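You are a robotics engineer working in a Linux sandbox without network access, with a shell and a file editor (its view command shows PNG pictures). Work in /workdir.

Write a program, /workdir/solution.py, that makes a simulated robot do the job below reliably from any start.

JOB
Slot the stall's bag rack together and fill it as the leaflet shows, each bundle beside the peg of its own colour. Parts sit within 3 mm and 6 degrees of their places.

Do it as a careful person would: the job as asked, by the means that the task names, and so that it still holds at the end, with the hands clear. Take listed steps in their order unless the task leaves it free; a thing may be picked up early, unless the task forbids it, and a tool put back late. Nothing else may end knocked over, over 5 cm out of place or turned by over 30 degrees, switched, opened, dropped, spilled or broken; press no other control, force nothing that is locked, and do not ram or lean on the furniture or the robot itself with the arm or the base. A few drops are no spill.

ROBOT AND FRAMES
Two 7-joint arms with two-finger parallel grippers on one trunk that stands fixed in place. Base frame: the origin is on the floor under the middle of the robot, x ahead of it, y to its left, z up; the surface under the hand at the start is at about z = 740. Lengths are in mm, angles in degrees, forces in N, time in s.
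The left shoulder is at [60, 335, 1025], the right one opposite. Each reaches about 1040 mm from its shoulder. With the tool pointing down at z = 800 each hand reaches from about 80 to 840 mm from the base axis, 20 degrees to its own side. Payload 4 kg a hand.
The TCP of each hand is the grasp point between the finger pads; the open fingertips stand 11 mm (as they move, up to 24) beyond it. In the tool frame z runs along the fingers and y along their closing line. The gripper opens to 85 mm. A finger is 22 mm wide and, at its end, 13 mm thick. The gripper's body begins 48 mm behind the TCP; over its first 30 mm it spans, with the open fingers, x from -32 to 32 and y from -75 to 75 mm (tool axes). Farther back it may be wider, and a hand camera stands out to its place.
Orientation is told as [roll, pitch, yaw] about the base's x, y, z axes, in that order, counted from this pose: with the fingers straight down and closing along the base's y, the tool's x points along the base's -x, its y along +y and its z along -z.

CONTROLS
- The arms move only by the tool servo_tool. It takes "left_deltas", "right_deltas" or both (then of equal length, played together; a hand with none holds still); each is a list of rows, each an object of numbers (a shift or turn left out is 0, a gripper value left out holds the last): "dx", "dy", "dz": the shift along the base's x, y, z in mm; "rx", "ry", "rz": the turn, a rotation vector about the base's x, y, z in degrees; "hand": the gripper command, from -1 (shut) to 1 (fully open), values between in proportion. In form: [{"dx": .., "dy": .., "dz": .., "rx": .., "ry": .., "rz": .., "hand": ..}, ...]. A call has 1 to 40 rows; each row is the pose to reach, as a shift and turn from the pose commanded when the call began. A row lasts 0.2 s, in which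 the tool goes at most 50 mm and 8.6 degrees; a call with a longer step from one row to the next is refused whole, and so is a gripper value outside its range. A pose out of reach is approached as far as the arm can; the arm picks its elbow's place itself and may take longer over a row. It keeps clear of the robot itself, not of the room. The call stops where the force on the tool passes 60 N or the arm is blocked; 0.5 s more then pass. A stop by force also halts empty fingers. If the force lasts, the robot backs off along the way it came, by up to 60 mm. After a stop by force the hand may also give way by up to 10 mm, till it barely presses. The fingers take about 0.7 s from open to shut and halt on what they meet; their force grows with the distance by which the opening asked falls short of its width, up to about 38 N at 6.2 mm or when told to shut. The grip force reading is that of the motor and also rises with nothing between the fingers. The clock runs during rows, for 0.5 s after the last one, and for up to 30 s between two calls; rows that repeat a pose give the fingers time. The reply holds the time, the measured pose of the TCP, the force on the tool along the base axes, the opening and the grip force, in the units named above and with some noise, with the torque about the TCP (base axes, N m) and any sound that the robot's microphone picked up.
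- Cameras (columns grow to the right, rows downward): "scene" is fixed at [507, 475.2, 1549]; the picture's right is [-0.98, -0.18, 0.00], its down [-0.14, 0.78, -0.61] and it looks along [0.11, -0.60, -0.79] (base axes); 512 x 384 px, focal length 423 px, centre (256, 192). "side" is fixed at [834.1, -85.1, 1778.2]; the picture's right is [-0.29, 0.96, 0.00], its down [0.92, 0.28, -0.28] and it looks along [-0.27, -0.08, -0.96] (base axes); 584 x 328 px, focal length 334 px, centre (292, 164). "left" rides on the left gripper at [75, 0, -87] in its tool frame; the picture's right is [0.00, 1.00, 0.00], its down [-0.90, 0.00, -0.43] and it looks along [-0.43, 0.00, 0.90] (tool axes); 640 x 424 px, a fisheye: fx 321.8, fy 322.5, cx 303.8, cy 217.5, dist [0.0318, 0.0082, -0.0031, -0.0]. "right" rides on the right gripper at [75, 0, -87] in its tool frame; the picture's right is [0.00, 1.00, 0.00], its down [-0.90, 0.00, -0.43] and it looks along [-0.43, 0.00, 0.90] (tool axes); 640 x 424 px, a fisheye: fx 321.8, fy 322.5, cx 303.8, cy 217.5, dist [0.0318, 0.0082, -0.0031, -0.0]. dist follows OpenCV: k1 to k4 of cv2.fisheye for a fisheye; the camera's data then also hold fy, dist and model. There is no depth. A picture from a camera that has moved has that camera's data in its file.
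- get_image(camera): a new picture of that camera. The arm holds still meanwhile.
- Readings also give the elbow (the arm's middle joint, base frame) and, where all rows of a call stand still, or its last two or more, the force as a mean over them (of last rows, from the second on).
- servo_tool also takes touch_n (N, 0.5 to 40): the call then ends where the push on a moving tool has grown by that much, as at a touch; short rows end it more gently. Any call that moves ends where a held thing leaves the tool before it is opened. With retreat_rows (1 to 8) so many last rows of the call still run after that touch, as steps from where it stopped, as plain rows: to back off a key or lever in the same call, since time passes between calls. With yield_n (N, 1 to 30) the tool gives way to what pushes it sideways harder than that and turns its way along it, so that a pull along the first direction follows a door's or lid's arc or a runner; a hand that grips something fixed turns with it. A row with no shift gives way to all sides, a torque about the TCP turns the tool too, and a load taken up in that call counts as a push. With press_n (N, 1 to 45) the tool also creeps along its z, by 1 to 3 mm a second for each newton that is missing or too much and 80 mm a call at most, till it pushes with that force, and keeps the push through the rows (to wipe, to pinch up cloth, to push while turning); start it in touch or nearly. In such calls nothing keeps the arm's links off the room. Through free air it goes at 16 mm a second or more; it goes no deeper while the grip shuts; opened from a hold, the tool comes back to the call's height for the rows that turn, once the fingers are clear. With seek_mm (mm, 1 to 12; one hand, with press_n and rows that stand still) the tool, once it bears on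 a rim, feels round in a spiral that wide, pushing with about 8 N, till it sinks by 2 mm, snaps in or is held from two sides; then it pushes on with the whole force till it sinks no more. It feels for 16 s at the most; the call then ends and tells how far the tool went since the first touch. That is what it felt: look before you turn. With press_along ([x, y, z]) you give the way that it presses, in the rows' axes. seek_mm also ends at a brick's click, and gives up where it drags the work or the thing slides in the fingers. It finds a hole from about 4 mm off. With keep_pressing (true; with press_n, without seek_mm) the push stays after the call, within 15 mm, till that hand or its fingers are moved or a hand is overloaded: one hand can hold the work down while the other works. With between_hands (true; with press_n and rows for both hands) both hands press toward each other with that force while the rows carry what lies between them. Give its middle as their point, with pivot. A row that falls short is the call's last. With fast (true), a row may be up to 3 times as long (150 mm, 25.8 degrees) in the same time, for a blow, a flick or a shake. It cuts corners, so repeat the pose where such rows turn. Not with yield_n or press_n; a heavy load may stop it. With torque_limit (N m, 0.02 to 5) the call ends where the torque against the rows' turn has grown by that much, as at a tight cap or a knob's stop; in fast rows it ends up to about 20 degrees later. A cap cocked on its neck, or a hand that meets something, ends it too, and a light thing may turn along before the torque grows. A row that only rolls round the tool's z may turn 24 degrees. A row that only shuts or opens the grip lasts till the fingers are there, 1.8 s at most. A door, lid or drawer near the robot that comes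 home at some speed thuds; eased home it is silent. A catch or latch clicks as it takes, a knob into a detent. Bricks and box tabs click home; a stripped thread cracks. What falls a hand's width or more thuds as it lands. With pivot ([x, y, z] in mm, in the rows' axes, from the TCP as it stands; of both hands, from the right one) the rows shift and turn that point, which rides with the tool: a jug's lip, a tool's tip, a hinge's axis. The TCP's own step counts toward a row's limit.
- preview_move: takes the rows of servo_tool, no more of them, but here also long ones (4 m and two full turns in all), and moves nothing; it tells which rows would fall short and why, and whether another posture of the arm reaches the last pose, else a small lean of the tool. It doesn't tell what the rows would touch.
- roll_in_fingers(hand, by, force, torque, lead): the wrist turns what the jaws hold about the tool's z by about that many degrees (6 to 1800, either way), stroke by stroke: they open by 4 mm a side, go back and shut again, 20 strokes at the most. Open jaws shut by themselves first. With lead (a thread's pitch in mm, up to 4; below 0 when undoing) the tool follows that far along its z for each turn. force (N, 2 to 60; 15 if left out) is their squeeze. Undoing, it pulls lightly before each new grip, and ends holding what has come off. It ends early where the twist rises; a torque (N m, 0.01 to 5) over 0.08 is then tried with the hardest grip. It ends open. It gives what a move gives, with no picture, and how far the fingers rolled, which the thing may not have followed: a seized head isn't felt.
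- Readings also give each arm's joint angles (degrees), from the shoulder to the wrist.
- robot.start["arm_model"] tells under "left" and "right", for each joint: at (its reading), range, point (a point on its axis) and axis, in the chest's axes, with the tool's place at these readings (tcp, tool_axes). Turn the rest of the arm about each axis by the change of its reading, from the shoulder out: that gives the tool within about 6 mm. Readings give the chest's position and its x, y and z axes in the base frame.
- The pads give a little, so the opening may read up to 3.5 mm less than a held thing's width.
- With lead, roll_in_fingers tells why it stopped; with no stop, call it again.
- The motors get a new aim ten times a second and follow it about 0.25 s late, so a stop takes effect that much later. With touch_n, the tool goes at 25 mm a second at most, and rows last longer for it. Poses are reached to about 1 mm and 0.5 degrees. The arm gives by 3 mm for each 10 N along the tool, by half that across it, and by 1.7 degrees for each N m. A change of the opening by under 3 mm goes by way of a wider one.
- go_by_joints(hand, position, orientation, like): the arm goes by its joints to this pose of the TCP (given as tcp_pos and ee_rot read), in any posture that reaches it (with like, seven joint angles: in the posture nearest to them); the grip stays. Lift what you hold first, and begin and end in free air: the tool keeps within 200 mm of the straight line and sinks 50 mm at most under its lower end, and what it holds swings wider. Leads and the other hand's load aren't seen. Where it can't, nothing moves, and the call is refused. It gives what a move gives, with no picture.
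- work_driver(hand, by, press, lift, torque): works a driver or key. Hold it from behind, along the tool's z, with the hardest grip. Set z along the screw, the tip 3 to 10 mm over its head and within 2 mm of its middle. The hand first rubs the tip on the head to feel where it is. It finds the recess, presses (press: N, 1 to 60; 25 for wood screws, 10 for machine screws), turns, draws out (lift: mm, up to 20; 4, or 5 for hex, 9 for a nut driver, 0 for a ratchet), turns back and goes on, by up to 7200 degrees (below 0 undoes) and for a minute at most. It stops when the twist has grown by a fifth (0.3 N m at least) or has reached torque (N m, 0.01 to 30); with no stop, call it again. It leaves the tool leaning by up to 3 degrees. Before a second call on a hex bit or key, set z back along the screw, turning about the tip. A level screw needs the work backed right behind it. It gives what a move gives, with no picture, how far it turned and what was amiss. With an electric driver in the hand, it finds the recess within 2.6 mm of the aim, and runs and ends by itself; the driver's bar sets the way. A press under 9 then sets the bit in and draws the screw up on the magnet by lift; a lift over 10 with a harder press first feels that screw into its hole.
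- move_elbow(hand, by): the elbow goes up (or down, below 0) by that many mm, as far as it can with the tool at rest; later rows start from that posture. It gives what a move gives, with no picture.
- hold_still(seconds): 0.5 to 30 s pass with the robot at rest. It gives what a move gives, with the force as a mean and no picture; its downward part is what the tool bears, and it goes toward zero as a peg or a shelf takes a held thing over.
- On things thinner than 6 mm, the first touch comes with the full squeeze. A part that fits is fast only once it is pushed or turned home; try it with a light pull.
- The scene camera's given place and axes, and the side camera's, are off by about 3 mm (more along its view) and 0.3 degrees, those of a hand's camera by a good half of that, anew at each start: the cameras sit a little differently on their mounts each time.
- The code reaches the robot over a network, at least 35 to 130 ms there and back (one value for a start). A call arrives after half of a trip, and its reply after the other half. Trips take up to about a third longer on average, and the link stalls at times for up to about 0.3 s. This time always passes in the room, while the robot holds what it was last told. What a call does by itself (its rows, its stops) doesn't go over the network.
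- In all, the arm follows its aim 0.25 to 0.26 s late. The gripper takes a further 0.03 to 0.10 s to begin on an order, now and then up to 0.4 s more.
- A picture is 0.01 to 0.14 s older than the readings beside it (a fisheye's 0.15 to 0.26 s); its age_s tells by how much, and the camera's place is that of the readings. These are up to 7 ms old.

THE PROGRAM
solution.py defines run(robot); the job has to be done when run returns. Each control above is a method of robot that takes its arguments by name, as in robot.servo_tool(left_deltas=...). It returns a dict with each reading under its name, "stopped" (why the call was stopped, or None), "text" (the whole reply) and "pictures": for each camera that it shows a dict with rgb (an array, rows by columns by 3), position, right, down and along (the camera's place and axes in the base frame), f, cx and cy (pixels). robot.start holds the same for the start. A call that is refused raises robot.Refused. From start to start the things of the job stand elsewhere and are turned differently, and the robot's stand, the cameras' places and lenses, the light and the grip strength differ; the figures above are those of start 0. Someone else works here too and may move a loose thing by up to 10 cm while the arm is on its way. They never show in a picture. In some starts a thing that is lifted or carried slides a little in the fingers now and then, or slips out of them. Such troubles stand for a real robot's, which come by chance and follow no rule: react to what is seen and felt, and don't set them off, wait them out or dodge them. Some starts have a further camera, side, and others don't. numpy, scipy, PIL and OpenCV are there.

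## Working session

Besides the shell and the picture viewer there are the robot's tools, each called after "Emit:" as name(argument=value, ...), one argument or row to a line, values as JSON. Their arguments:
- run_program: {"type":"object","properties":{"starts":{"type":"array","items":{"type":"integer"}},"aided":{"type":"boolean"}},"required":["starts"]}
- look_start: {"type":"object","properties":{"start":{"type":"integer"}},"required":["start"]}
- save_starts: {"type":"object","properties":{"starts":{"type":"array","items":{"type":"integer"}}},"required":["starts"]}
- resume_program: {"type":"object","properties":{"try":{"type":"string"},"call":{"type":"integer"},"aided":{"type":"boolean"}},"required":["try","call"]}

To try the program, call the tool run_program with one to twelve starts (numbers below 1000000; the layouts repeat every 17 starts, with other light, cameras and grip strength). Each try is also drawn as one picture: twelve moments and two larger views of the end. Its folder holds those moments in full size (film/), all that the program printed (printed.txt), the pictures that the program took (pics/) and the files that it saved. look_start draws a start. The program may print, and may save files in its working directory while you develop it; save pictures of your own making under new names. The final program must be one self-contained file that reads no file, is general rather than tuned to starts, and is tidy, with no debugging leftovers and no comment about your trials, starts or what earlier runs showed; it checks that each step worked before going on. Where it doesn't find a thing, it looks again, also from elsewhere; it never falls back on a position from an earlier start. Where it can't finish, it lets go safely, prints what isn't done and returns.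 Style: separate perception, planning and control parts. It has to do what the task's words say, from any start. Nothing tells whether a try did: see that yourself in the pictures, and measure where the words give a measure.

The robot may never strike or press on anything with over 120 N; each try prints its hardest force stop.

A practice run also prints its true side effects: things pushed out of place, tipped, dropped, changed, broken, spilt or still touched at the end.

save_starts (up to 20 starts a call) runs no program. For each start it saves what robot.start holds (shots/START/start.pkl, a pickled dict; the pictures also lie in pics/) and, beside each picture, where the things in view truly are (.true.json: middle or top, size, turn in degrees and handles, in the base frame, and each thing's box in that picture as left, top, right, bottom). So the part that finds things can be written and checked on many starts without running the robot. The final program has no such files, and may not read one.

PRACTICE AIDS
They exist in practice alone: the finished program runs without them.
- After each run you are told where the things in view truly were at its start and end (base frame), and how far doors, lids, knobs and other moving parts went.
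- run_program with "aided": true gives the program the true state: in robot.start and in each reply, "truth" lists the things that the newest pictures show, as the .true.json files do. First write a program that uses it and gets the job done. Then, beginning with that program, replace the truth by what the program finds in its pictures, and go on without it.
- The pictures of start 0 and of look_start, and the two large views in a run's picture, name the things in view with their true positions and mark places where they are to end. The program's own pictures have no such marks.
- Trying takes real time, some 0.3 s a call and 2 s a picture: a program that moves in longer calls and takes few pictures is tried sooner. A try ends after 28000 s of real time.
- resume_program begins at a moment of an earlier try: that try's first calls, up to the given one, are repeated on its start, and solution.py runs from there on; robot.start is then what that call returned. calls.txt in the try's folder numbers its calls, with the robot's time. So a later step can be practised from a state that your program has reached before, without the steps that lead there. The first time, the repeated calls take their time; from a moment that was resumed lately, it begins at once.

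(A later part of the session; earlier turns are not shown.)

```bash
cd /workdir; wc -l src/*.py; cat src/35_find.py
```

```text
    18 src/00_head.py
   155 src/10_geom.py
   198 src/20_shapes.py
   218 src/30_vision.py
   311 src/35_find.py
   171 src/37_fallen.py
   162 src/40_scene.py
   252 src/45_observe.py
   107 src/50_reach.py
   706 src/55_plan.py
   144 src/60_control.py
   480 src/70_job.py
  2922 total

def camera_mount(picture, tool):
    """Where the hand's camera sits in the tool frame, from the open finger pads in its picture."""
    shot = Shot(picture, pose=tool @ CAMERA_MOUNT)
    pose = sweep(PADS, tool, [shot], (4.5, 4.5, 4.5, 0, 0, 0), (0.5, 0.5, 0.75, 1, 1, 1))
    match = fit(PADS, pose, [shot], np.array([4, 4, 4, 0.2, 0.2, 0.2]), reaches=(3, 2, 1.5), prior=tool)
    return inv(match.pose) @ shot.pose if match.holds(0.4) else None


class Plan:
    """A level grid over part of the table, onto which pictures are projected as if seen from straight above."""

    def __init__(self, area, z, cell):
        x0, x1, y0, y1 = area
        self.cell, self.z = cell, z
        self.points = np.stack(np.meshgrid(np.arange(x0, x1, cell), np.arange(y0, y1, cell), [z]), -1)[:, :, 0]

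    def blend(self, shots, layer, blockers=Boxes()):
        """The mean over the shots of an image that is made from each, leaving out what the blockers cover."""
        total, seen = 0.0, 0.3
        for shot in shots:
            pixels, inside = shot.project(self.points)
            weight = inside * (1 - sample(np.float32(shot.masked | shot.covered(blockers)), pixels))
            total, seen = total + weight * sample(layer(shot), pixels), seen + weight
        return (total / seen).astype(np.float32)

    def search(self, images, score, yaws, count, apart):
        """The level poses at which a score peaks.

        The score is given one function for each image, which takes a rectangle in the sought thing's axes as
        (x, y, half length, half width) and returns the image's mean over it for every place of the thing.
        """
        rows, columns = self.points.shape[:2]
        side = int(np.hypot(rows, columns)) + 2

        def means_of(image):
            def mean(x, y, half_x, half_y):
                size = [2 * int(round(half / self.cell - 0.5)) + 1 for half in (half_x, half_y)]
                return np.roll(cv2.blur(image, size), (-round(y / self.cell), -round(x / self.cell)), (0, 1))
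            return mean

        scores = []
        for yaw in yaws:
            warp = cv2.getRotationMatrix2D((columns / 2, rows / 2), float(yaw), 1.0)
            warp[:, 2] += (side - columns) / 2, (side - rows) / 2
            turned = score(*(means_of(cv2.warpAffine(image, warp, (side, side))) for image in images))
            scores.append(cv2.warpAffine(turned, warp, (columns, rows), flags=cv2.INTER_LINEAR | cv2.WARP_INVERSE_MAP))
        scores = np.array(scores)
        best = scores.max(0)
        found = []
        for _ in range(count):
            cell = np.unravel_index(best.argmax(), best.shape)
            found.append(level(*self.points[cell], yaws[scores[(..., *cell)].argmax()]))
            best[(abs(apply(inv(found[-1]), self.points)[..., :2]) < apart).all(-1)] = -np.inf
        return found


def dark_lines(shot):
    """How much darker each pixel is than its surroundings, for grooves and holes."""
    red = cv2.GaussianBlur(np.float32(shot.rgb[..., 0]), (0, 0), 0.5) + 10
    size = 2 * int(7 * shot.focal[0] / (shot.eye[2] - TABLE) + 1.5) + 1
    return np.clip(1 - red / cv2.morphologyEx(red, cv2.MORPH_CLOSE, np.ones((size, size), np.uint8)), 0, 0.4)


def settle(shape, pose, shots, blockers=Boxes(), span=6.0):
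    """Fit a thing that stands level, from a pose that is some mm and a few degrees off."""
    pose = sweep(shape, pose, shots, (span, span, 0, 0, 0, 3), (span / 4, span / 4, 1, 1, 1, 1), blockers)
    return fit(shape, pose, shots, np.array([span, span, 0.3, 0, 0, 3]), blockers, (3, 2, 1.5))


def best_of(matches, support, count=12):
    return max((match for match in matches if match.holds(support, count)), key=lambda match: match.support,
               default=None)


def find_base(shots, area, blockers=Boxes()):
    """The rack's frame, from the base's dark grooves and holes."""
    def score(dark):
        holes = sum(dark(x, POST_Y, 7, 7) for x in (-POST_X, POST_X)) + sum(dark(PEG_X, y, 4, 4) for y in BAY_Y)
        return (np.minimum(dark(-GROOVE_X, 0, 3, 112), dark(GROOVE_X, 0, 3, 112)) + 0.12 * holes
                - dark(0, 0, 75, 110) - 0.7 * dark(PEG_X, 0, 14, 120))

    plan = Plan(area, TABLE + BASE_HEIGHT, 3.0)
    poses = plan.search([plan.blend(shots, dark_lines)], score, np.arange(0, 360, 2.0), 2, 12)
    return best_of((settle(BASE, pose, shots, blockers, 8.0) for pose in poses), 0.4, 60)


def find_bar(shots, area, blockers):
    """The bar, as a strip of wood with bare table around it; its x points to the end with the posts."""
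    def score(wood):
        return (wood(0, 0, 152, 17) - 0.6 * np.maximum(wood(0, -29, 150, 5), wood(0, 29, 150, 5))
                - 0.05 * (wood(-163, 0, 7, 16) + wood(163, 0, 7, 16)))

    def posts_seen(pose):
        return sum(edge_scores(POST, post_in_bar(pose, x)[None], shots, blockers)[0] for x in BAR_POSTS)

    plan = Plan(area, TABLE + BAR_HEIGHT, 3.0)
    wood = plan.blend(shots, lambda shot: ramp(shot.tones[..., 0], 0.04, 0.12) * ramp(shot.tones[..., 2], -0.9, -0.6),
                      blockers)
    poses = plan.search([wood], score, np.arange(0, 180, 2.0), 3, 12)
    match = best_of((settle(BAR, pose, shots, blockers, 8.0) for pose in poses), 0.3, 40)
    return match and settle(BAR, max(match.pose, match.pose @ turn(Z, 180), key=posts_seen), shots, blockers, 2.0)


def post_in_bar(bar, x):
    return bar @ level(x, 0, POST.size[2] / 2 - SOCKET_DEPTH, 90)


def find_leaflet(shots, rack):
    """The leaflet's board, as a tall white sheet behind the base."""
    x, y, _ = place_of(rack)
    grid = np.array(list(itertools.product(np.arange(130, 400, 12), np.arange(-380, 380, 15), np.arange(-30, 31, 5))))
    poses = np.tile(shift(x, y, TABLE + 4), (len(grid), 1, 1))
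    poses[:, :2, 3] += grid[:, :2]
    poses[:, :3, :3] = Rotation.from_euler('ZY', np.c_[grid[:, 2], np.full(len(grid), LEAFLET_LEAN)], True).as_matrix()
    rim = LEAFLET.lines[::3]
    outward = np.cross(rim[:, 3:], X)
    scores = 0.0
    for shot in shots:
        paper = shot.tones[..., 2] + 2 * shot.tones[..., 1] - 2 * length(shot.tones[..., :2] - (0, 0.1))
        paper = cv2.GaussianBlur(cv2.morphologyEx(paper, cv2.MORPH_CLOSE, np.ones((5, 5), np.uint8)), (0, 0), 1.5)
        (inner, seen), (outer, _) = (shot.project(apply(poses, rim[:, :3] + k * outward)) for k in (-12, 12))
        scores = scores + (np.clip(sample(paper, inner) - sample(paper, outer), -0.25, 0.25) * seen).mean(1)
    pose = sweep(LEAFLET, poses[np.argmax(scores)], shots, (9, 12, 0, 0, 0, 3), (3, 3, 1, 1, 1, 1))
    return best_of([fit(LEAFLET, pose, shots, np.array([10, 10, 5, 1, 2, 3]))], 0.45, 40)


def find_upright_bundle(colour, shots, area, blockers):
    """A bundle that stands on its long edge, from the band across its tinted top."""
    def score(band, tint):
        return (band(0, 0, 14, 16) - 0.25 * (band(-21, 0, 4, 15) + band(21, 0, 4, 15))
                + np.minimum(tint(-49, 0, 32, 15), tint(49, 0, 32, 15))
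                - 0.25 * (tint(0, -25, 80, 4) + tint(0, 25, 80, 4)) - 0.1 * (tint(-89, 0, 4, 15) + tint(89, 0, 4, 15)))

    plan = Plan(area, TABLE + BUNDLE.size[2], 3.0)
    band = plan.blend(shots, lambda shot: shot.paint(colour))
    tint = plan.blend(shots, lambda shot: paint_in(cv2.GaussianBlur(shot.tones, (0, 0), 2.0), colour, faint=True))
    pose, = plan.search([band, tint], score, np.arange(0, 180, 4.0), 1, 60)
    return best_of([settle(BUNDLE, pose @ shift(z=-BUNDLE.size[2] / 2), shots, blockers)], 0.3, 40)


def band_share(colour, pose, shots, blockers):
    """How much colour there is where an upright bundle's band should cross its top; None if that is out of sight."""
    points = apply(pose, [(x, y, BUNDLE.size[2] / 2) for x in np.linspace(-8, 8, 5) for y in np.linspace(-12, 12, 17)])
    shares = []
    for shot in shots:
        seen = points[shot.sees(points, blockers)]
        if len(seen) > 30 and angle(shot.eye - seen[0], Z) < 50:
            shares.append(sample(shot.paint(colour), shot.project(seen)[0]).mean())
    return float(np.median(shares)) if shares else None


def find_stored_plates(shape, colour, count, shots, area, blockers, yaws=np.arange(0, 180, 2.0)):
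    """Plates that stand on edge in their stand, from the bright lines of their top edges."""
    def score(lines):
        half = shape.size[0] / 2
        return (lines(0, 0, half, 3) - 0.7 * np.maximum(lines(0, -8, half, 3), lines(0, 8, half, 3))
                - 0.1 * (lines(-half - 6, 0, 5, 3) + lines(half + 6, 0, 5, 3)))

    def bright(shot):
        others = np.maximum(shot.paint('orange'), shot.covered(blockers)) if colour == 'wood' else 0
        return (shot.paint(colour) * (1 - others) * np.exp(shot.tones[..., 2])).astype(np.float32)

    plan = Plan(area, TABLE + STAND_FLOOR + shape.size[2], 2.0)
    poses = plan.search([plan.blend(shots, bright)], score, yaws, count, (200, 24))
    poses = [pose @ shift(z=-shape.size[2] / 2) for pose in poses]
    neighbours = [shape.boxes.at(pose) for pose in poses]
    matches = [settle(shape, pose, shots, sum(neighbours[:i] + neighbours[i + 1:], blockers))
               for i, pose in enumerate(poses)]
    return [match for match in matches if match.holds(0.4, 30)]


def table_map(shots, known):
    """Points of the table, each with its distance from the table's edge and from anything unknown."""
    def bare(shot):
        plain = ramp(length(shot.tones[..., :2]), 0.13, 0.09) * ramp(abs(shot.tones[..., 2] + 0.12), 0.45, 0.35)
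        rgb = np.float32(shot.rgb)
        overexposed = ramp(rgb.max(2), 238, 246) * ramp(rgb.min(2), 190, 205)
        return np.maximum(plain, overexposed)

    plan = Plan(WORKSPACE, TABLE, 5.0)
    points = plan.points.reshape(-1, 3)
    taken = (known.distances(points + Z).min(1) < 12).reshape(plan.points.shape[:2])
    free = cv2.medianBlur(np.uint8((plan.blend(shots, bare, known) > 0.55) | taken), 5)
    patches = ndimage.label(free)[0]
    free = np.isin(patches, patches[taken & (free > 0)])               # the table is the patch that the things stand on
    return points, ndimage.distance_transform_edt(np.pad(free, 1))[1:-1, 1:-1].ravel() * plan.cell


class PegView:
    """The rays that pass close by a place, each with the likelihood that it shows a peg's colour."""

    def __init__(self, colour, centre, shots, blockers, lookalikes):
        grid = np.stack(np.meshgrid(*[np.arange(-34, 35, 2.0)] * 2), -1).reshape(-1, 2)
        grid = grid[length(grid) < 33]
        self.blockers, self.eyes, rows = blockers, [shot.eye for shot in shots], []
        for index, shot in enumerate(shots):
            points = apply(shift(*centre) @ turn(swing(Z, shot.eye - centre)), np.c_[grid, 0 * grid[:, 0]])
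            points = points[shot.sees(points + 8 * unit(shot.eye - points), blockers.grown(1.0))]
            pixels = shot.project(points)[0]
            clear = sample(np.float32(shot.covered(lookalikes)), pixels) < 0.1
            rows.append(np.c_[points, unit(points - shot.eye), sample(shot.paint(colour), pixels),
                              np.full(len(points), index)][clear])
        rows = np.vstack(rows)
        self.points, self.rays, self.paint, self.shot = rows[:, :3], rows[:, 3:6], rows[:, 6], rows[:, 7].astype(int)

    def outline(self, middle, axis, radius, half):
        """The signed distance of each ray from the outline of a cylinder."""
        offset = self.points - middle
        cosine = self.rays @ axis
        sine = np.sqrt(np.maximum(1 - cosine ** 2, 1e-6))
        depth = np.sum(offset * self.rays, 1)
        along = (offset @ axis - depth * cosine) / sine
        across = np.sqrt(np.maximum(np.sum(offset ** 2, 1) - depth ** 2 - along ** 2, 1e-6))
        beyond, short = abs(along) - half * sine, radius * abs(cosine) + 0.2
        u, v = np.maximum(beyond, 0) / short, across / radius
        k = np.hypot(u, v)
        return np.maximum((k - 1) * k / np.hypot(u / short, v / radius), beyond - short)

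    def silhouette(self, pose, stems, blur):
        axis, middle = pose[:3, 2], place_of(pose)
        head = self.outline(middle, axis, PEG.RADIUS, PEG.HALF)
        stem = self.outline(middle + axis * (PEG.TIP - PEG.HALF) / 2, axis, PEG.STEM_RADIUS, (-PEG.TIP - PEG.HALF) / 2)
        return np.clip(0.5 - np.minimum(head, np.where(stems, stem, np.inf)) / blur, 0, 1)

    def fit(self, pose, slack, blurs=(7, 6, 5, 4, 2.5, 2.5)):
        """Match the peg's outline to its colour; slack is how far it may shift, and turn about its x and y."""
        prior, stiffness = pose, 1 / np.maximum(slack, 1e-3) ** 2

        def moved(five):
            return shift(*five[:3]) @ prior @ turn([*five[3:], 0])

        five, overlap = np.zeros(5), 0.0
        for blur in blurs:
            stem = apply(moved(five), [(0, 0, PEG.TIP + 6)])
            stems = np.array([not self.blockers.grown(-1.0).hide(eye, stem)[0] for eye in self.eyes])[self.shot]
            drawn = self.silhouette(moved(five), stems, blur)
            rows = np.array([self.silhouette(moved(five + step), stems, blur) - drawn
                             for step in 0.3 * np.eye(5)]) / 0.3
            five = five + np.linalg.solve(rows @ rows.T + np.diag(stiffness),
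                                          rows @ (self.paint - drawn) - stiffness * five)
            overlap = 2 * drawn @ self.paint / (drawn @ drawn + self.paint @ self.paint + 1e-6)
        return Match(moved(five), float(overlap), int(drawn @ self.paint))


def peg_pose(middle, axis):
    """A peg's pose with its y level, so that fingers from above close along it."""
    heading = np.degrees(np.arctan2(axis[1], axis[0])) if abs(axis[2]) < 0.999 else 0.0
    return level(*middle, heading) @ turn(Y, angle(Z, axis))


def find_peg(colour, shots, area, blockers, lookalikes, fallen):
    """The best match for a peg in any pose, from the blobs of its colour that the pictures agree on."""
    heights = TABLE + np.arange(10, 100, 5.0)
    spots, layers = [], []
    for shot in shots:
        paint = shot.paint(colour) * ~shot.covered(lookalikes)
        scale = shot.focal[0] / (shot.eye[2] - TABLE)
        layers.append(cv2.GaussianBlur(paint, (0, 0), 4 * scale))
        _, _, stats, middles = cv2.connectedComponentsWithStats(np.uint8(layers[-1] > 0.45))
        for ray in shot.rays(middles[1:][stats[1:, cv2.CC_STAT_AREA] > 30 * scale ** 2]):
            spots.extend(shot.eye + ray * ((heights - shot.eye[2]) / ray[2])[:, None])
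    spots = np.array([spot for spot in spots if area[0] < spot[0] < area[1] and area[2] < spot[1] < area[3]])
    if not len(spots):
        return None
    votes = sum(shot.sees(spots, blockers) * (sample(layer, shot.project(spots)[0]) - 0.3)
                for shot, layer in zip(shots, layers))
    votes = votes - 0.004 * (spots[:, 2] - TABLE) - 10 * (blockers.distances(spots).min(1, initial=99) < 3)
    return resting_peg(colour, spots[np.argmax(votes)], shots, blockers, lookalikes, fallen)


def resting_peg(colour, spot, shots, blockers, lookalikes, fallen):
    """The pose of the peg near a spot: standing, lying or on its head if one of these fits, or else leaning."""
    view = PegView(colour, spot, shots, blockers, lookalikes)
    column = np.c_[np.tile(spot[:2], (130, 1)), TABLE + np.arange(130)]
    filled = blockers.grown(np.array([2, 2, 0])).distances(column).min(1, initial=9) < 0.5
    guesses = [(Z, TABLE - PEG.TIP)]
    for floor in [TABLE, *column[:-1, 2][filled[:-1] & ~filled[1:]]]:
        guesses += [(turn(Z, heading)[:3, 0], floor + PEG.RADIUS) for heading in range(0, 360, 45)]
        guesses += [(-Z, floor + PEG.HALF)] + [(Z, floor + PEG.HALF), (Z, floor - PEG.TIP)] * int(floor > TABLE)
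    ray = unit(sum(unit(eye - spot) for eye in view.eyes))
    matches = [view.fit(peg_pose(spot + ray * (z - spot[2]) / ray[2], axis), (8, 8, 0, 20 * (axis[2] == 0), 0))
               for axis, z in guesses]

    def merit(match):
        underside = place_of(match.pose) - 8 * Z
        unlikely = match.pose[2, 2] > 0.5 if fallen else match.pose[2, 2] < -0.5
        return match.support - 0.05 * unlikely - (blockers.distances(underside[None]).min() == 0)

    stable = max(matches, key=merit)
    leaning = max((view.fit(stable.pose @ turn(lean), (6, 6, 4, 20, 20))
                   for lean in (30 * X, -30 * X, 30 * Y, -30 * Y)), key=lambda match: match.support)
    best = leaning if leaning.support > stable.support + 0.05 and 20 < angle(Z, leaning.pose[:3, 2]) < 160 else stable
    return Match(peg_pose(place_of(best.pose), best.pose[:3, 2]), best.support, best.count)


def match_peg(colour, pose, shots, slack, blockers, lookalikes):
    """Fit a peg that should rest near a pose, but may have fallen over there; None if its colour is not seen."""
    view = PegView(colour, place_of(pose), shots, blockers, lookalikes)
    blob = view.fit(pose, np.r_[abs(pose[:3, :3]) @ slack[:3], slack[3:5]])
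    if not blob.holds(0.6, 20):
        return None
    outline = max((fit(PEG, guess, shots, slack, blockers, prior=pose) for guess in (pose, blob.pose)),
                  key=lambda match: match.support)
    if outline.support < 0.85:
        rival = resting_peg(colour, place_of(blob.pose), shots, blockers, lookalikes, False)
        if rival.support > blob.support - 0.01 and angle(rival.pose[:3, 2], pose[:3, 2]) > 20:
            edges = fit(PEG, rival.pose, shots, np.array([1.5, 1.5, 1.5, 3, 3, 0]), blockers, (3, 2, 1.5))
            if edges.holds(outline.support + 0.1, 20):
                return edges
    return best_of([outline], 0.55) or blob
```

```bash
cd /workdir; cat src/45_observe.py
```

```text
class Observer:
    """Keeps the scene in step with what the pictures show."""

    def __init__(self, scene):
        self.scene = scene

    def refit(self, name, shots, spans=(6.0,), support=0.3):
        """Fit a fixture near its known pose; tells whether it is there."""
        scene = self.scene
        model, blockers = scene.model(name), scene.boxes([name, *scene.fast(name)])
        if match := best_of([settle(model, scene.frames[name], shots, blockers, span) for span in spans], support, 40):
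            scene.frames[name] = match.pose
        return match is not None

    def find_rack(self, shots):
        """Look for the base, and for the leaflet behind it; tells whether the base's place is known."""
        frames = self.scene.frames
        in_place = 'rack' in frames and self.refit('rack', shots, (6.0, 16.0), 0.6)
        if not in_place and (match := find_base(shots, WORKSPACE)):
            frames['rack'] = match.pose
        if 'rack' in frames and 'leaflet' not in frames and (match := find_leaflet(shots, frames['rack'])):
            frames['leaflet'] = match.pose
        return 'rack' in frames

    def tie(self, shots):
        """The shots with their cameras moved a little, so that they agree with all that is known of the table."""
        tied = []
        for shot in shots:
            model = assembly([(shape, inv(shot.pose) @ pose) for shape, pose in self.scene.things()])
            guess = sweep(model, shot.pose, [shot], (0, 0, 0, 0.6, 0.6, 0), (1, 1, 1, 0.2, 0.2, 1))
            match = fit(model, guess, [shot], np.array([1, 1, 1, 0.2, 0.2, 0.2]), reaches=(3, 2, 1.5), prior=shot.pose)
            tied.append(shot.moved(shot.pose @ inv(match.pose)) if match.holds(0.4, 60) else shot)
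        return tied

    def recheck(self, shots):
        """See which of the loose things are still in their places."""
        scene = self.scene
        for name in ('bar', 'stand'):
            if name in scene.frames and not self.refit(name, shots, (6.0, 16.0)):
                scene.forget(name)
        loose = [part for part in scene.parts if part.place and (not part.seat or part.shape in (POST, SIGN))]
        for part in [part for part in loose if not self.confirm(part, shots)]:
            scene.lose(part)

    def find_missing(self, shots):
        """Look for what has no place, standing as it would: the plates left of the rack, the bar to its right."""
        scene = self.scene
        x, y, _ = place_of(scene.middle())
        for part in scene.missing(BUNDLE):
            match = find_upright_bundle(part.colour, shots, WORKSPACE, scene.boxes())
            if match and (part.last is None or match.holds(0.6)):
                part.place = scene.place_at(part, match.pose)
        left, right = (x - 280, x + 300, y + 100, y + 460), (x - 280, x + 400, y - 560, y - 100)
        if 'bar' not in scene.frames and (match := find_bar(shots, right, scene.boxes())):
            scene.frames['bar'] = match.pose
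        if 'bar' in scene.frames:
            self.find_posts(shots)
        self.find_plates(shots, left)
        for part in scene.missing(PEG):
            if (match := self.locate_fallen(part, shots)) and match.holds(0.65, 40):
                self.note(part, match.pose, shots)

    def locate_fallen(self, part, shots, least=15):
        """The best match for a part in any pose; None if less than the least evidence speaks for one."""
        scene = self.scene
        if part.shape is PEG:
            return find_peg(part.colour, shots, WORKSPACE, scene.boxes(), scene.lookalikes(part), part.last is not None)
        underside = BASE, shift(z=-BASE_HEIGHT) @ scene.frames['rack']
        known, near = assembly([*scene.things([part]), underside]), None if part.last is None else place_of(part.last)
        return find_in_any_pose(part.shape, part.colour, shots, known, near, least)

    def find_fallen(self, part, shots, closer):
        """Look for a part in any pose, given closer shots of a likely spot."""
        match = self.locate_fallen(part, shots + closer, 60)
        if match and match.holds(0.58 if part.shape is PEG else 0.66, 40):
            self.note(part, match.pose, shots + closer)

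    def note(self, part, pose, shots):
        """Give a part that has been found its place; it may even have dropped into its seat."""
        scene = self.scene
        part.place = scene.place_at(part, pose)
        for seat in scene.open_seats(part) if part in scene.due() else ():
            if distance(scene.pose(seat), pose) < 6 and (pose[2, 2] > 0.99 or part.shape is PEG):
                self.check_place(part, seat, shots, 0.6)

    def find_posts(self, shots):
        scene = self.scene
        for place in scene.vacant([Place('bar', post_in_bar(np.eye(4), x), SOCKET_DEPTH) for x in BAR_POSTS]):
            for part in scene.missing(POST)[:1]:
                if settle(POST, scene.pose(place), shots, scene.boxes(), 4.0).holds(0.4 if part.last is None else 0.65):
                    part.place = place
                    self.refit('bar', shots)

    def find_plates(self, shots, area):
        scene, found = self.scene, []
        for shape in (SIDE, SIGN, WALL):
            stored = [scene.pose(part.place) for part in scene.plates() if part.place and not part.seat]
            yaws = yaw_of(stored[0]) + np.arange(-4.0, 5.0) if stored else np.arange(0, 180, 2.0)
            if parts := [part for part in scene.missing(shape) if part.last is None]:
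                blockers = scene.boxes(['stand'])
                for part, match in zip(parts, find_stored_plates(shape, parts[0].colour, len(parts), shots, area,
                                                                 blockers, yaws)):
                    part.place = Place('table', match.pose)
                    found.append(part)
        if found and 'stand' not in scene.frames:
            first = scene.pose(found[0].place)
            x, y, _ = apply(inv(first), [place_of(scene.pose(part.place)) for part in found]).T
            middle = apply(first, (np.median(x), (y.min() + y.max()) / 2, 0))
            scene.frames['stand'] = level(*middle[:2], TABLE, yaw_of(first))
            self.refit('stand', shots, (6.0, 24.0))
        for part in found:
            part.place = scene.place_at(part, scene.pose(part.place))

    def match_part(self, part, pose, shots, slack, span=5.0):
        """Fit a part that rests near a pose; span widens the search along its loose freedoms first."""
        blockers = self.scene.boxes([part])
        if part.shape is PEG:
            return match_peg(part.colour, pose, shots, slack, blockers, self.scene.lookalikes(part))
        spans = np.where(slack >= 2, span * np.array([1, 1, 1, 0.6, 0.6, 0.6]), 0.0)
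        guess = sweep(part.shape, pose, shots, spans, np.maximum(spans / 6, 0.5), blockers)
        return best_of([fit(part.shape, guess, shots, slack, blockers, (3, 2, 1.5))], 0.4)

    def confirm(self, part, shots):
        """Refine the place of a part that should be at rest where it was last seen; tells whether it may be there."""
        scene = self.scene
        pose, guesses, span = scene.pose(part.place), [np.eye(4)], 5.0
        if part.place.awry:
            slack, span = np.array([2, 2, 2, 1, 1, 1]), 3.0
        elif part.shape is PEG:
            slack = np.array([4, 4, 0.5, 0, 0, 0]) if abs(pose[2, 2]) > 0.95 else np.array([0.7, 4, 4, 15, 1, 0])
        elif part.shape is POST:
            slack = np.array([3, 3, 0.5, 0.5, 0.5, 1.5])
        elif part.shape is BUNDLE:
            slack = np.array([4, 3, 0.5, 0.3, 0.3, 2])
        else:
            slack, foot = np.array([4, 3, 0.5, 1.5, 0.3, 2]), shift(z=8 - part.shape.size[2] / 2)
            guesses += [foot @ turn(X, lean) @ inv(foot) for lean in (-10, -5, 5, 10) if len(shots) > 1]
        matches = [self.match_part(part, pose @ guess, shots, slack, span) for guess in guesses]
        match = best_of([match for match in matches if match], 0.55 if part.place.awry and len(shots) > 1 else 0.4)
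        if part.shape is BUNDLE and not part.place.awry:               # its stripes make edges wherever it is slid to
            band = band_share(part.colour, match.pose if match else pose, shots, scene.boxes([part]))
            print('   band', band)  # DBG
            if band is not None and (band < 0.7 or match is None):
                return band > 0.9
        print('   confirm', part, match and (round(match.support, 2), match.count, untwist(inv(pose) @ match.pose).round(1)))  # DBG
        if match and not part.seat:
            part.place = scene.place_at(part, match.pose)
        return match is not None or not (part.place.awry and len(shots) > 1 or self.in_sight(part, pose, shots))

    def in_sight(self, part, pose, shots):
        blockers = self.scene.boxes([part])
        if part.shape is PEG:
            view = PegView(part.colour, place_of(pose), shots, blockers.grown(1.0), self.scene.lookalikes(part))
            return view.silhouette(pose, False, 1.0).sum() > 40
        return any(len(edges_in_sight(part.shape, pose, shot, blockers))
                   > 0.35 * len(part.shape.edges(apply(inv(pose), shot.eye))) for shot in shots)

    def check_place(self, part, place, shots, support=0.4):
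        """Measure a part at a place; it counts as seated only if it sits as it should. Tells whether it is there."""
        scene = self.scene
        meant = scene.pose(place)
        slack = (4, 4, 0.5, 0.2, 0.2, 1.9) if part.shape is BUNDLE else (3, 1.9, 1.9, 1.9, 1.9, 1.9)
        match = self.match_part(part, meant, shots, np.array(slack))
        if match is None or match.support < support:
            return False
        if part.last is not None and part.shape in (SIDE, POST, SIGN):
            trust = -3 if part.shape is POST else 5
            match.pose = match.pose @ way_round(part.shape, match.pose, shots, scene.boxes([part]), trust)
        error = untwist(inv(meant) @ match.pose)
        print('   verify', part, round(match.support, 2), match.count, error.round(1))  # DBG
        off_centre = (part.shape is BUNDLE and place.depth and part.nudges < 3
                      and abs(error[0]) > 1.2 and length(error[:2]) > 2.2)
        if off_centre or length(error[:3]) > {BUNDLE: 7.0, PEG: 4.5}.get(part.shape, 3.5) or length(error[3:]) > 5:
            part.place, part.seat = scene.place_at(part, match.pose), None
            print('OFF', part, error.round(1))  # DBG
        else:
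            part.place = place
            part.seat = place if any(distance(scene.pose(seat), meant) < 1 for seat in seats_for(part)) else None
        return True

    def register(self, name, shots, held):
        """Tie shots to a fixture: the first one gives its pose, and the others' cameras are moved to agree.

        Returns the shots that can be used, or nothing if the first one shows that the fixture is not in its place.
        """
        scene = self.scene
        model, frame, blockers = scene.model(name), scene.frames[name], scene.boxes([name, *scene.fast(name)]) + held
        matches = []
        for shot in shots:
            guess = sweep(model, frame, [shot], (4, 4, 0, 0, 0, 0.6), (0.8, 0.8, 1, 1, 1, 0.3), blockers)
            matches.append(fit(model, guess, [shot], np.array([3, 3, 1, 0.25, 0.25, 0.5]), blockers, (3, 2, 1.5)))
        print('   register', [(round(m.support, 2), m.count, untwist(inv(frame) @ m.pose)[[0, 1, 2, 5]].round(1)) for m in matches])  # DBG
        if matches[0].count < 25:
            return shots
        if not matches[0].holds(0.35):
            return []
        seen = matches[0].pose
        scene.frames[name] = level(*place_of(seen), yaw_of(seen))
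        return [shot.moved(seen @ inv(match.pose)) for shot, match in zip(shots, matches) if match.holds(0.35, 25)]

    def examine(self, part, tool, grip, shots):
        """The pose in the tool frame of a part that may have swung between the pads, whichever way round it is held.

        Unless the pictures tell otherwise, the pads have squared it up. Only one that fell can be the wrong way round.
        """
        shape, blockers, fallen = part.shape, self.scene.boxes([part]), part.last is not None
        if shape is not PEG:
            pads, across = shift(z=PAD_DEPTH), abs(grip[1, :3]).argmax()
            skew = swing(grip[:3, across] * np.sign(grip[1, across]), Y)
            starts = [pads @ turn(skew) @ inv(pads) @ grip] + [grip] * bool(length(skew) > 3)
            spans, grip, found = np.where(sliding_freedoms(grip), (12, 12, 12, 44, 44, 44), 0), starts[0], []
            for start in starts:
                pivot = place_of(inv(start) @ pads)
                guess = sweep(shape, tool @ start, shots, spans, (3, 3, 3, 2, 2, 2), blockers, pivot)
                found += list(zip(ways_round(shape, guess, shots, blockers), shape.flips))[:None if fallen else 1]
            match, flip = max(found, key=lambda pair: pair[0].support)
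            print('   examine', part, 0, (round(match.support, 2), match.count, untwist(inv(tool @ grip @ flip) @ match.pose).round(1)))  # DBG
            if match.holds(0.45, 30):
                pose = match.pose @ inv(flip)
                grip = inv(tool) @ pose @ way_round(shape, pose, shots, blockers, 1.5 if fallen else np.inf)
        if shape is BUNDLE and grip[2, 2] > 0:
            grip = grip @ turn(X, 180)
        return grip

    def in_hand(self, part, tool, grip, shots, lead=0.1):
        """The held part's pose in the tool frame, or None if it can't be made out.

        Between the pads it can only slide and pivot; it is taken to have done so only if that fit has a lead.
        """
        def slid_near(offsets, freedoms):
            guesses = [sweep(shape, pose @ shift(*offset), shots, freedoms * 8, np.ones(6), blockers, pads)
                       for offset in offsets]
            slack = np.where(freedoms, 3.0, 0.25)
            return max((fit(shape, guess, shots, slack, blockers, (3, 2, 1.5)) for guess in guesses),
                       key=lambda match: match.support * (match.count > 0.6 * firm.count))

        shape, pose, blockers = part.shape, tool @ grip, self.scene.boxes([part])
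        free, pads = sliding_freedoms(grip), apply(inv(grip), PAD_DEPTH * Z)
        firm = fit(shape, pose, shots, np.where(free, (0.8, 0.8, 0.8, 0.3, 0.3, 0.3), 0.25), blockers, (3, 2, 1.5))
        slid = slid_near(np.outer((0,) if shape is PEG else (0, 14, 28), free[:3] * -pose[2, :3]), free)
        if shape is PEG and angle(slid.pose[:3, 2], pose[:3, 2]) < 6.5:        # too little to tell on so short a thing
            slid = slid_near([0 * X], free & (np.arange(6) < 3))
        elif shape not in (PEG, POST) and slid.support < 0.65:
            offsets = np.arange(15, 80 if shape is BUNDLE else 35, 15)
            far = slid_near(np.outer([*-offsets, *offsets], X * free[0]), free)
            slid = far if far.support > slid.support + 0.15 and far.count > 0.8 * firm.count else slid
        gain = slid.support - firm.support
        match = best_of([slid if gain > lead and gain * firm.count > 80 * lead else firm], 0.4)
        print('   in hand', part, firm.count, *[(round(m.support, 2), untwist(inv(pose) @ m.pose)[free].round(1)) for m in (firm, slid)], 'SLID' if match is slid else '')  # DBG
        return match and inv(tool) @ match.pose
```

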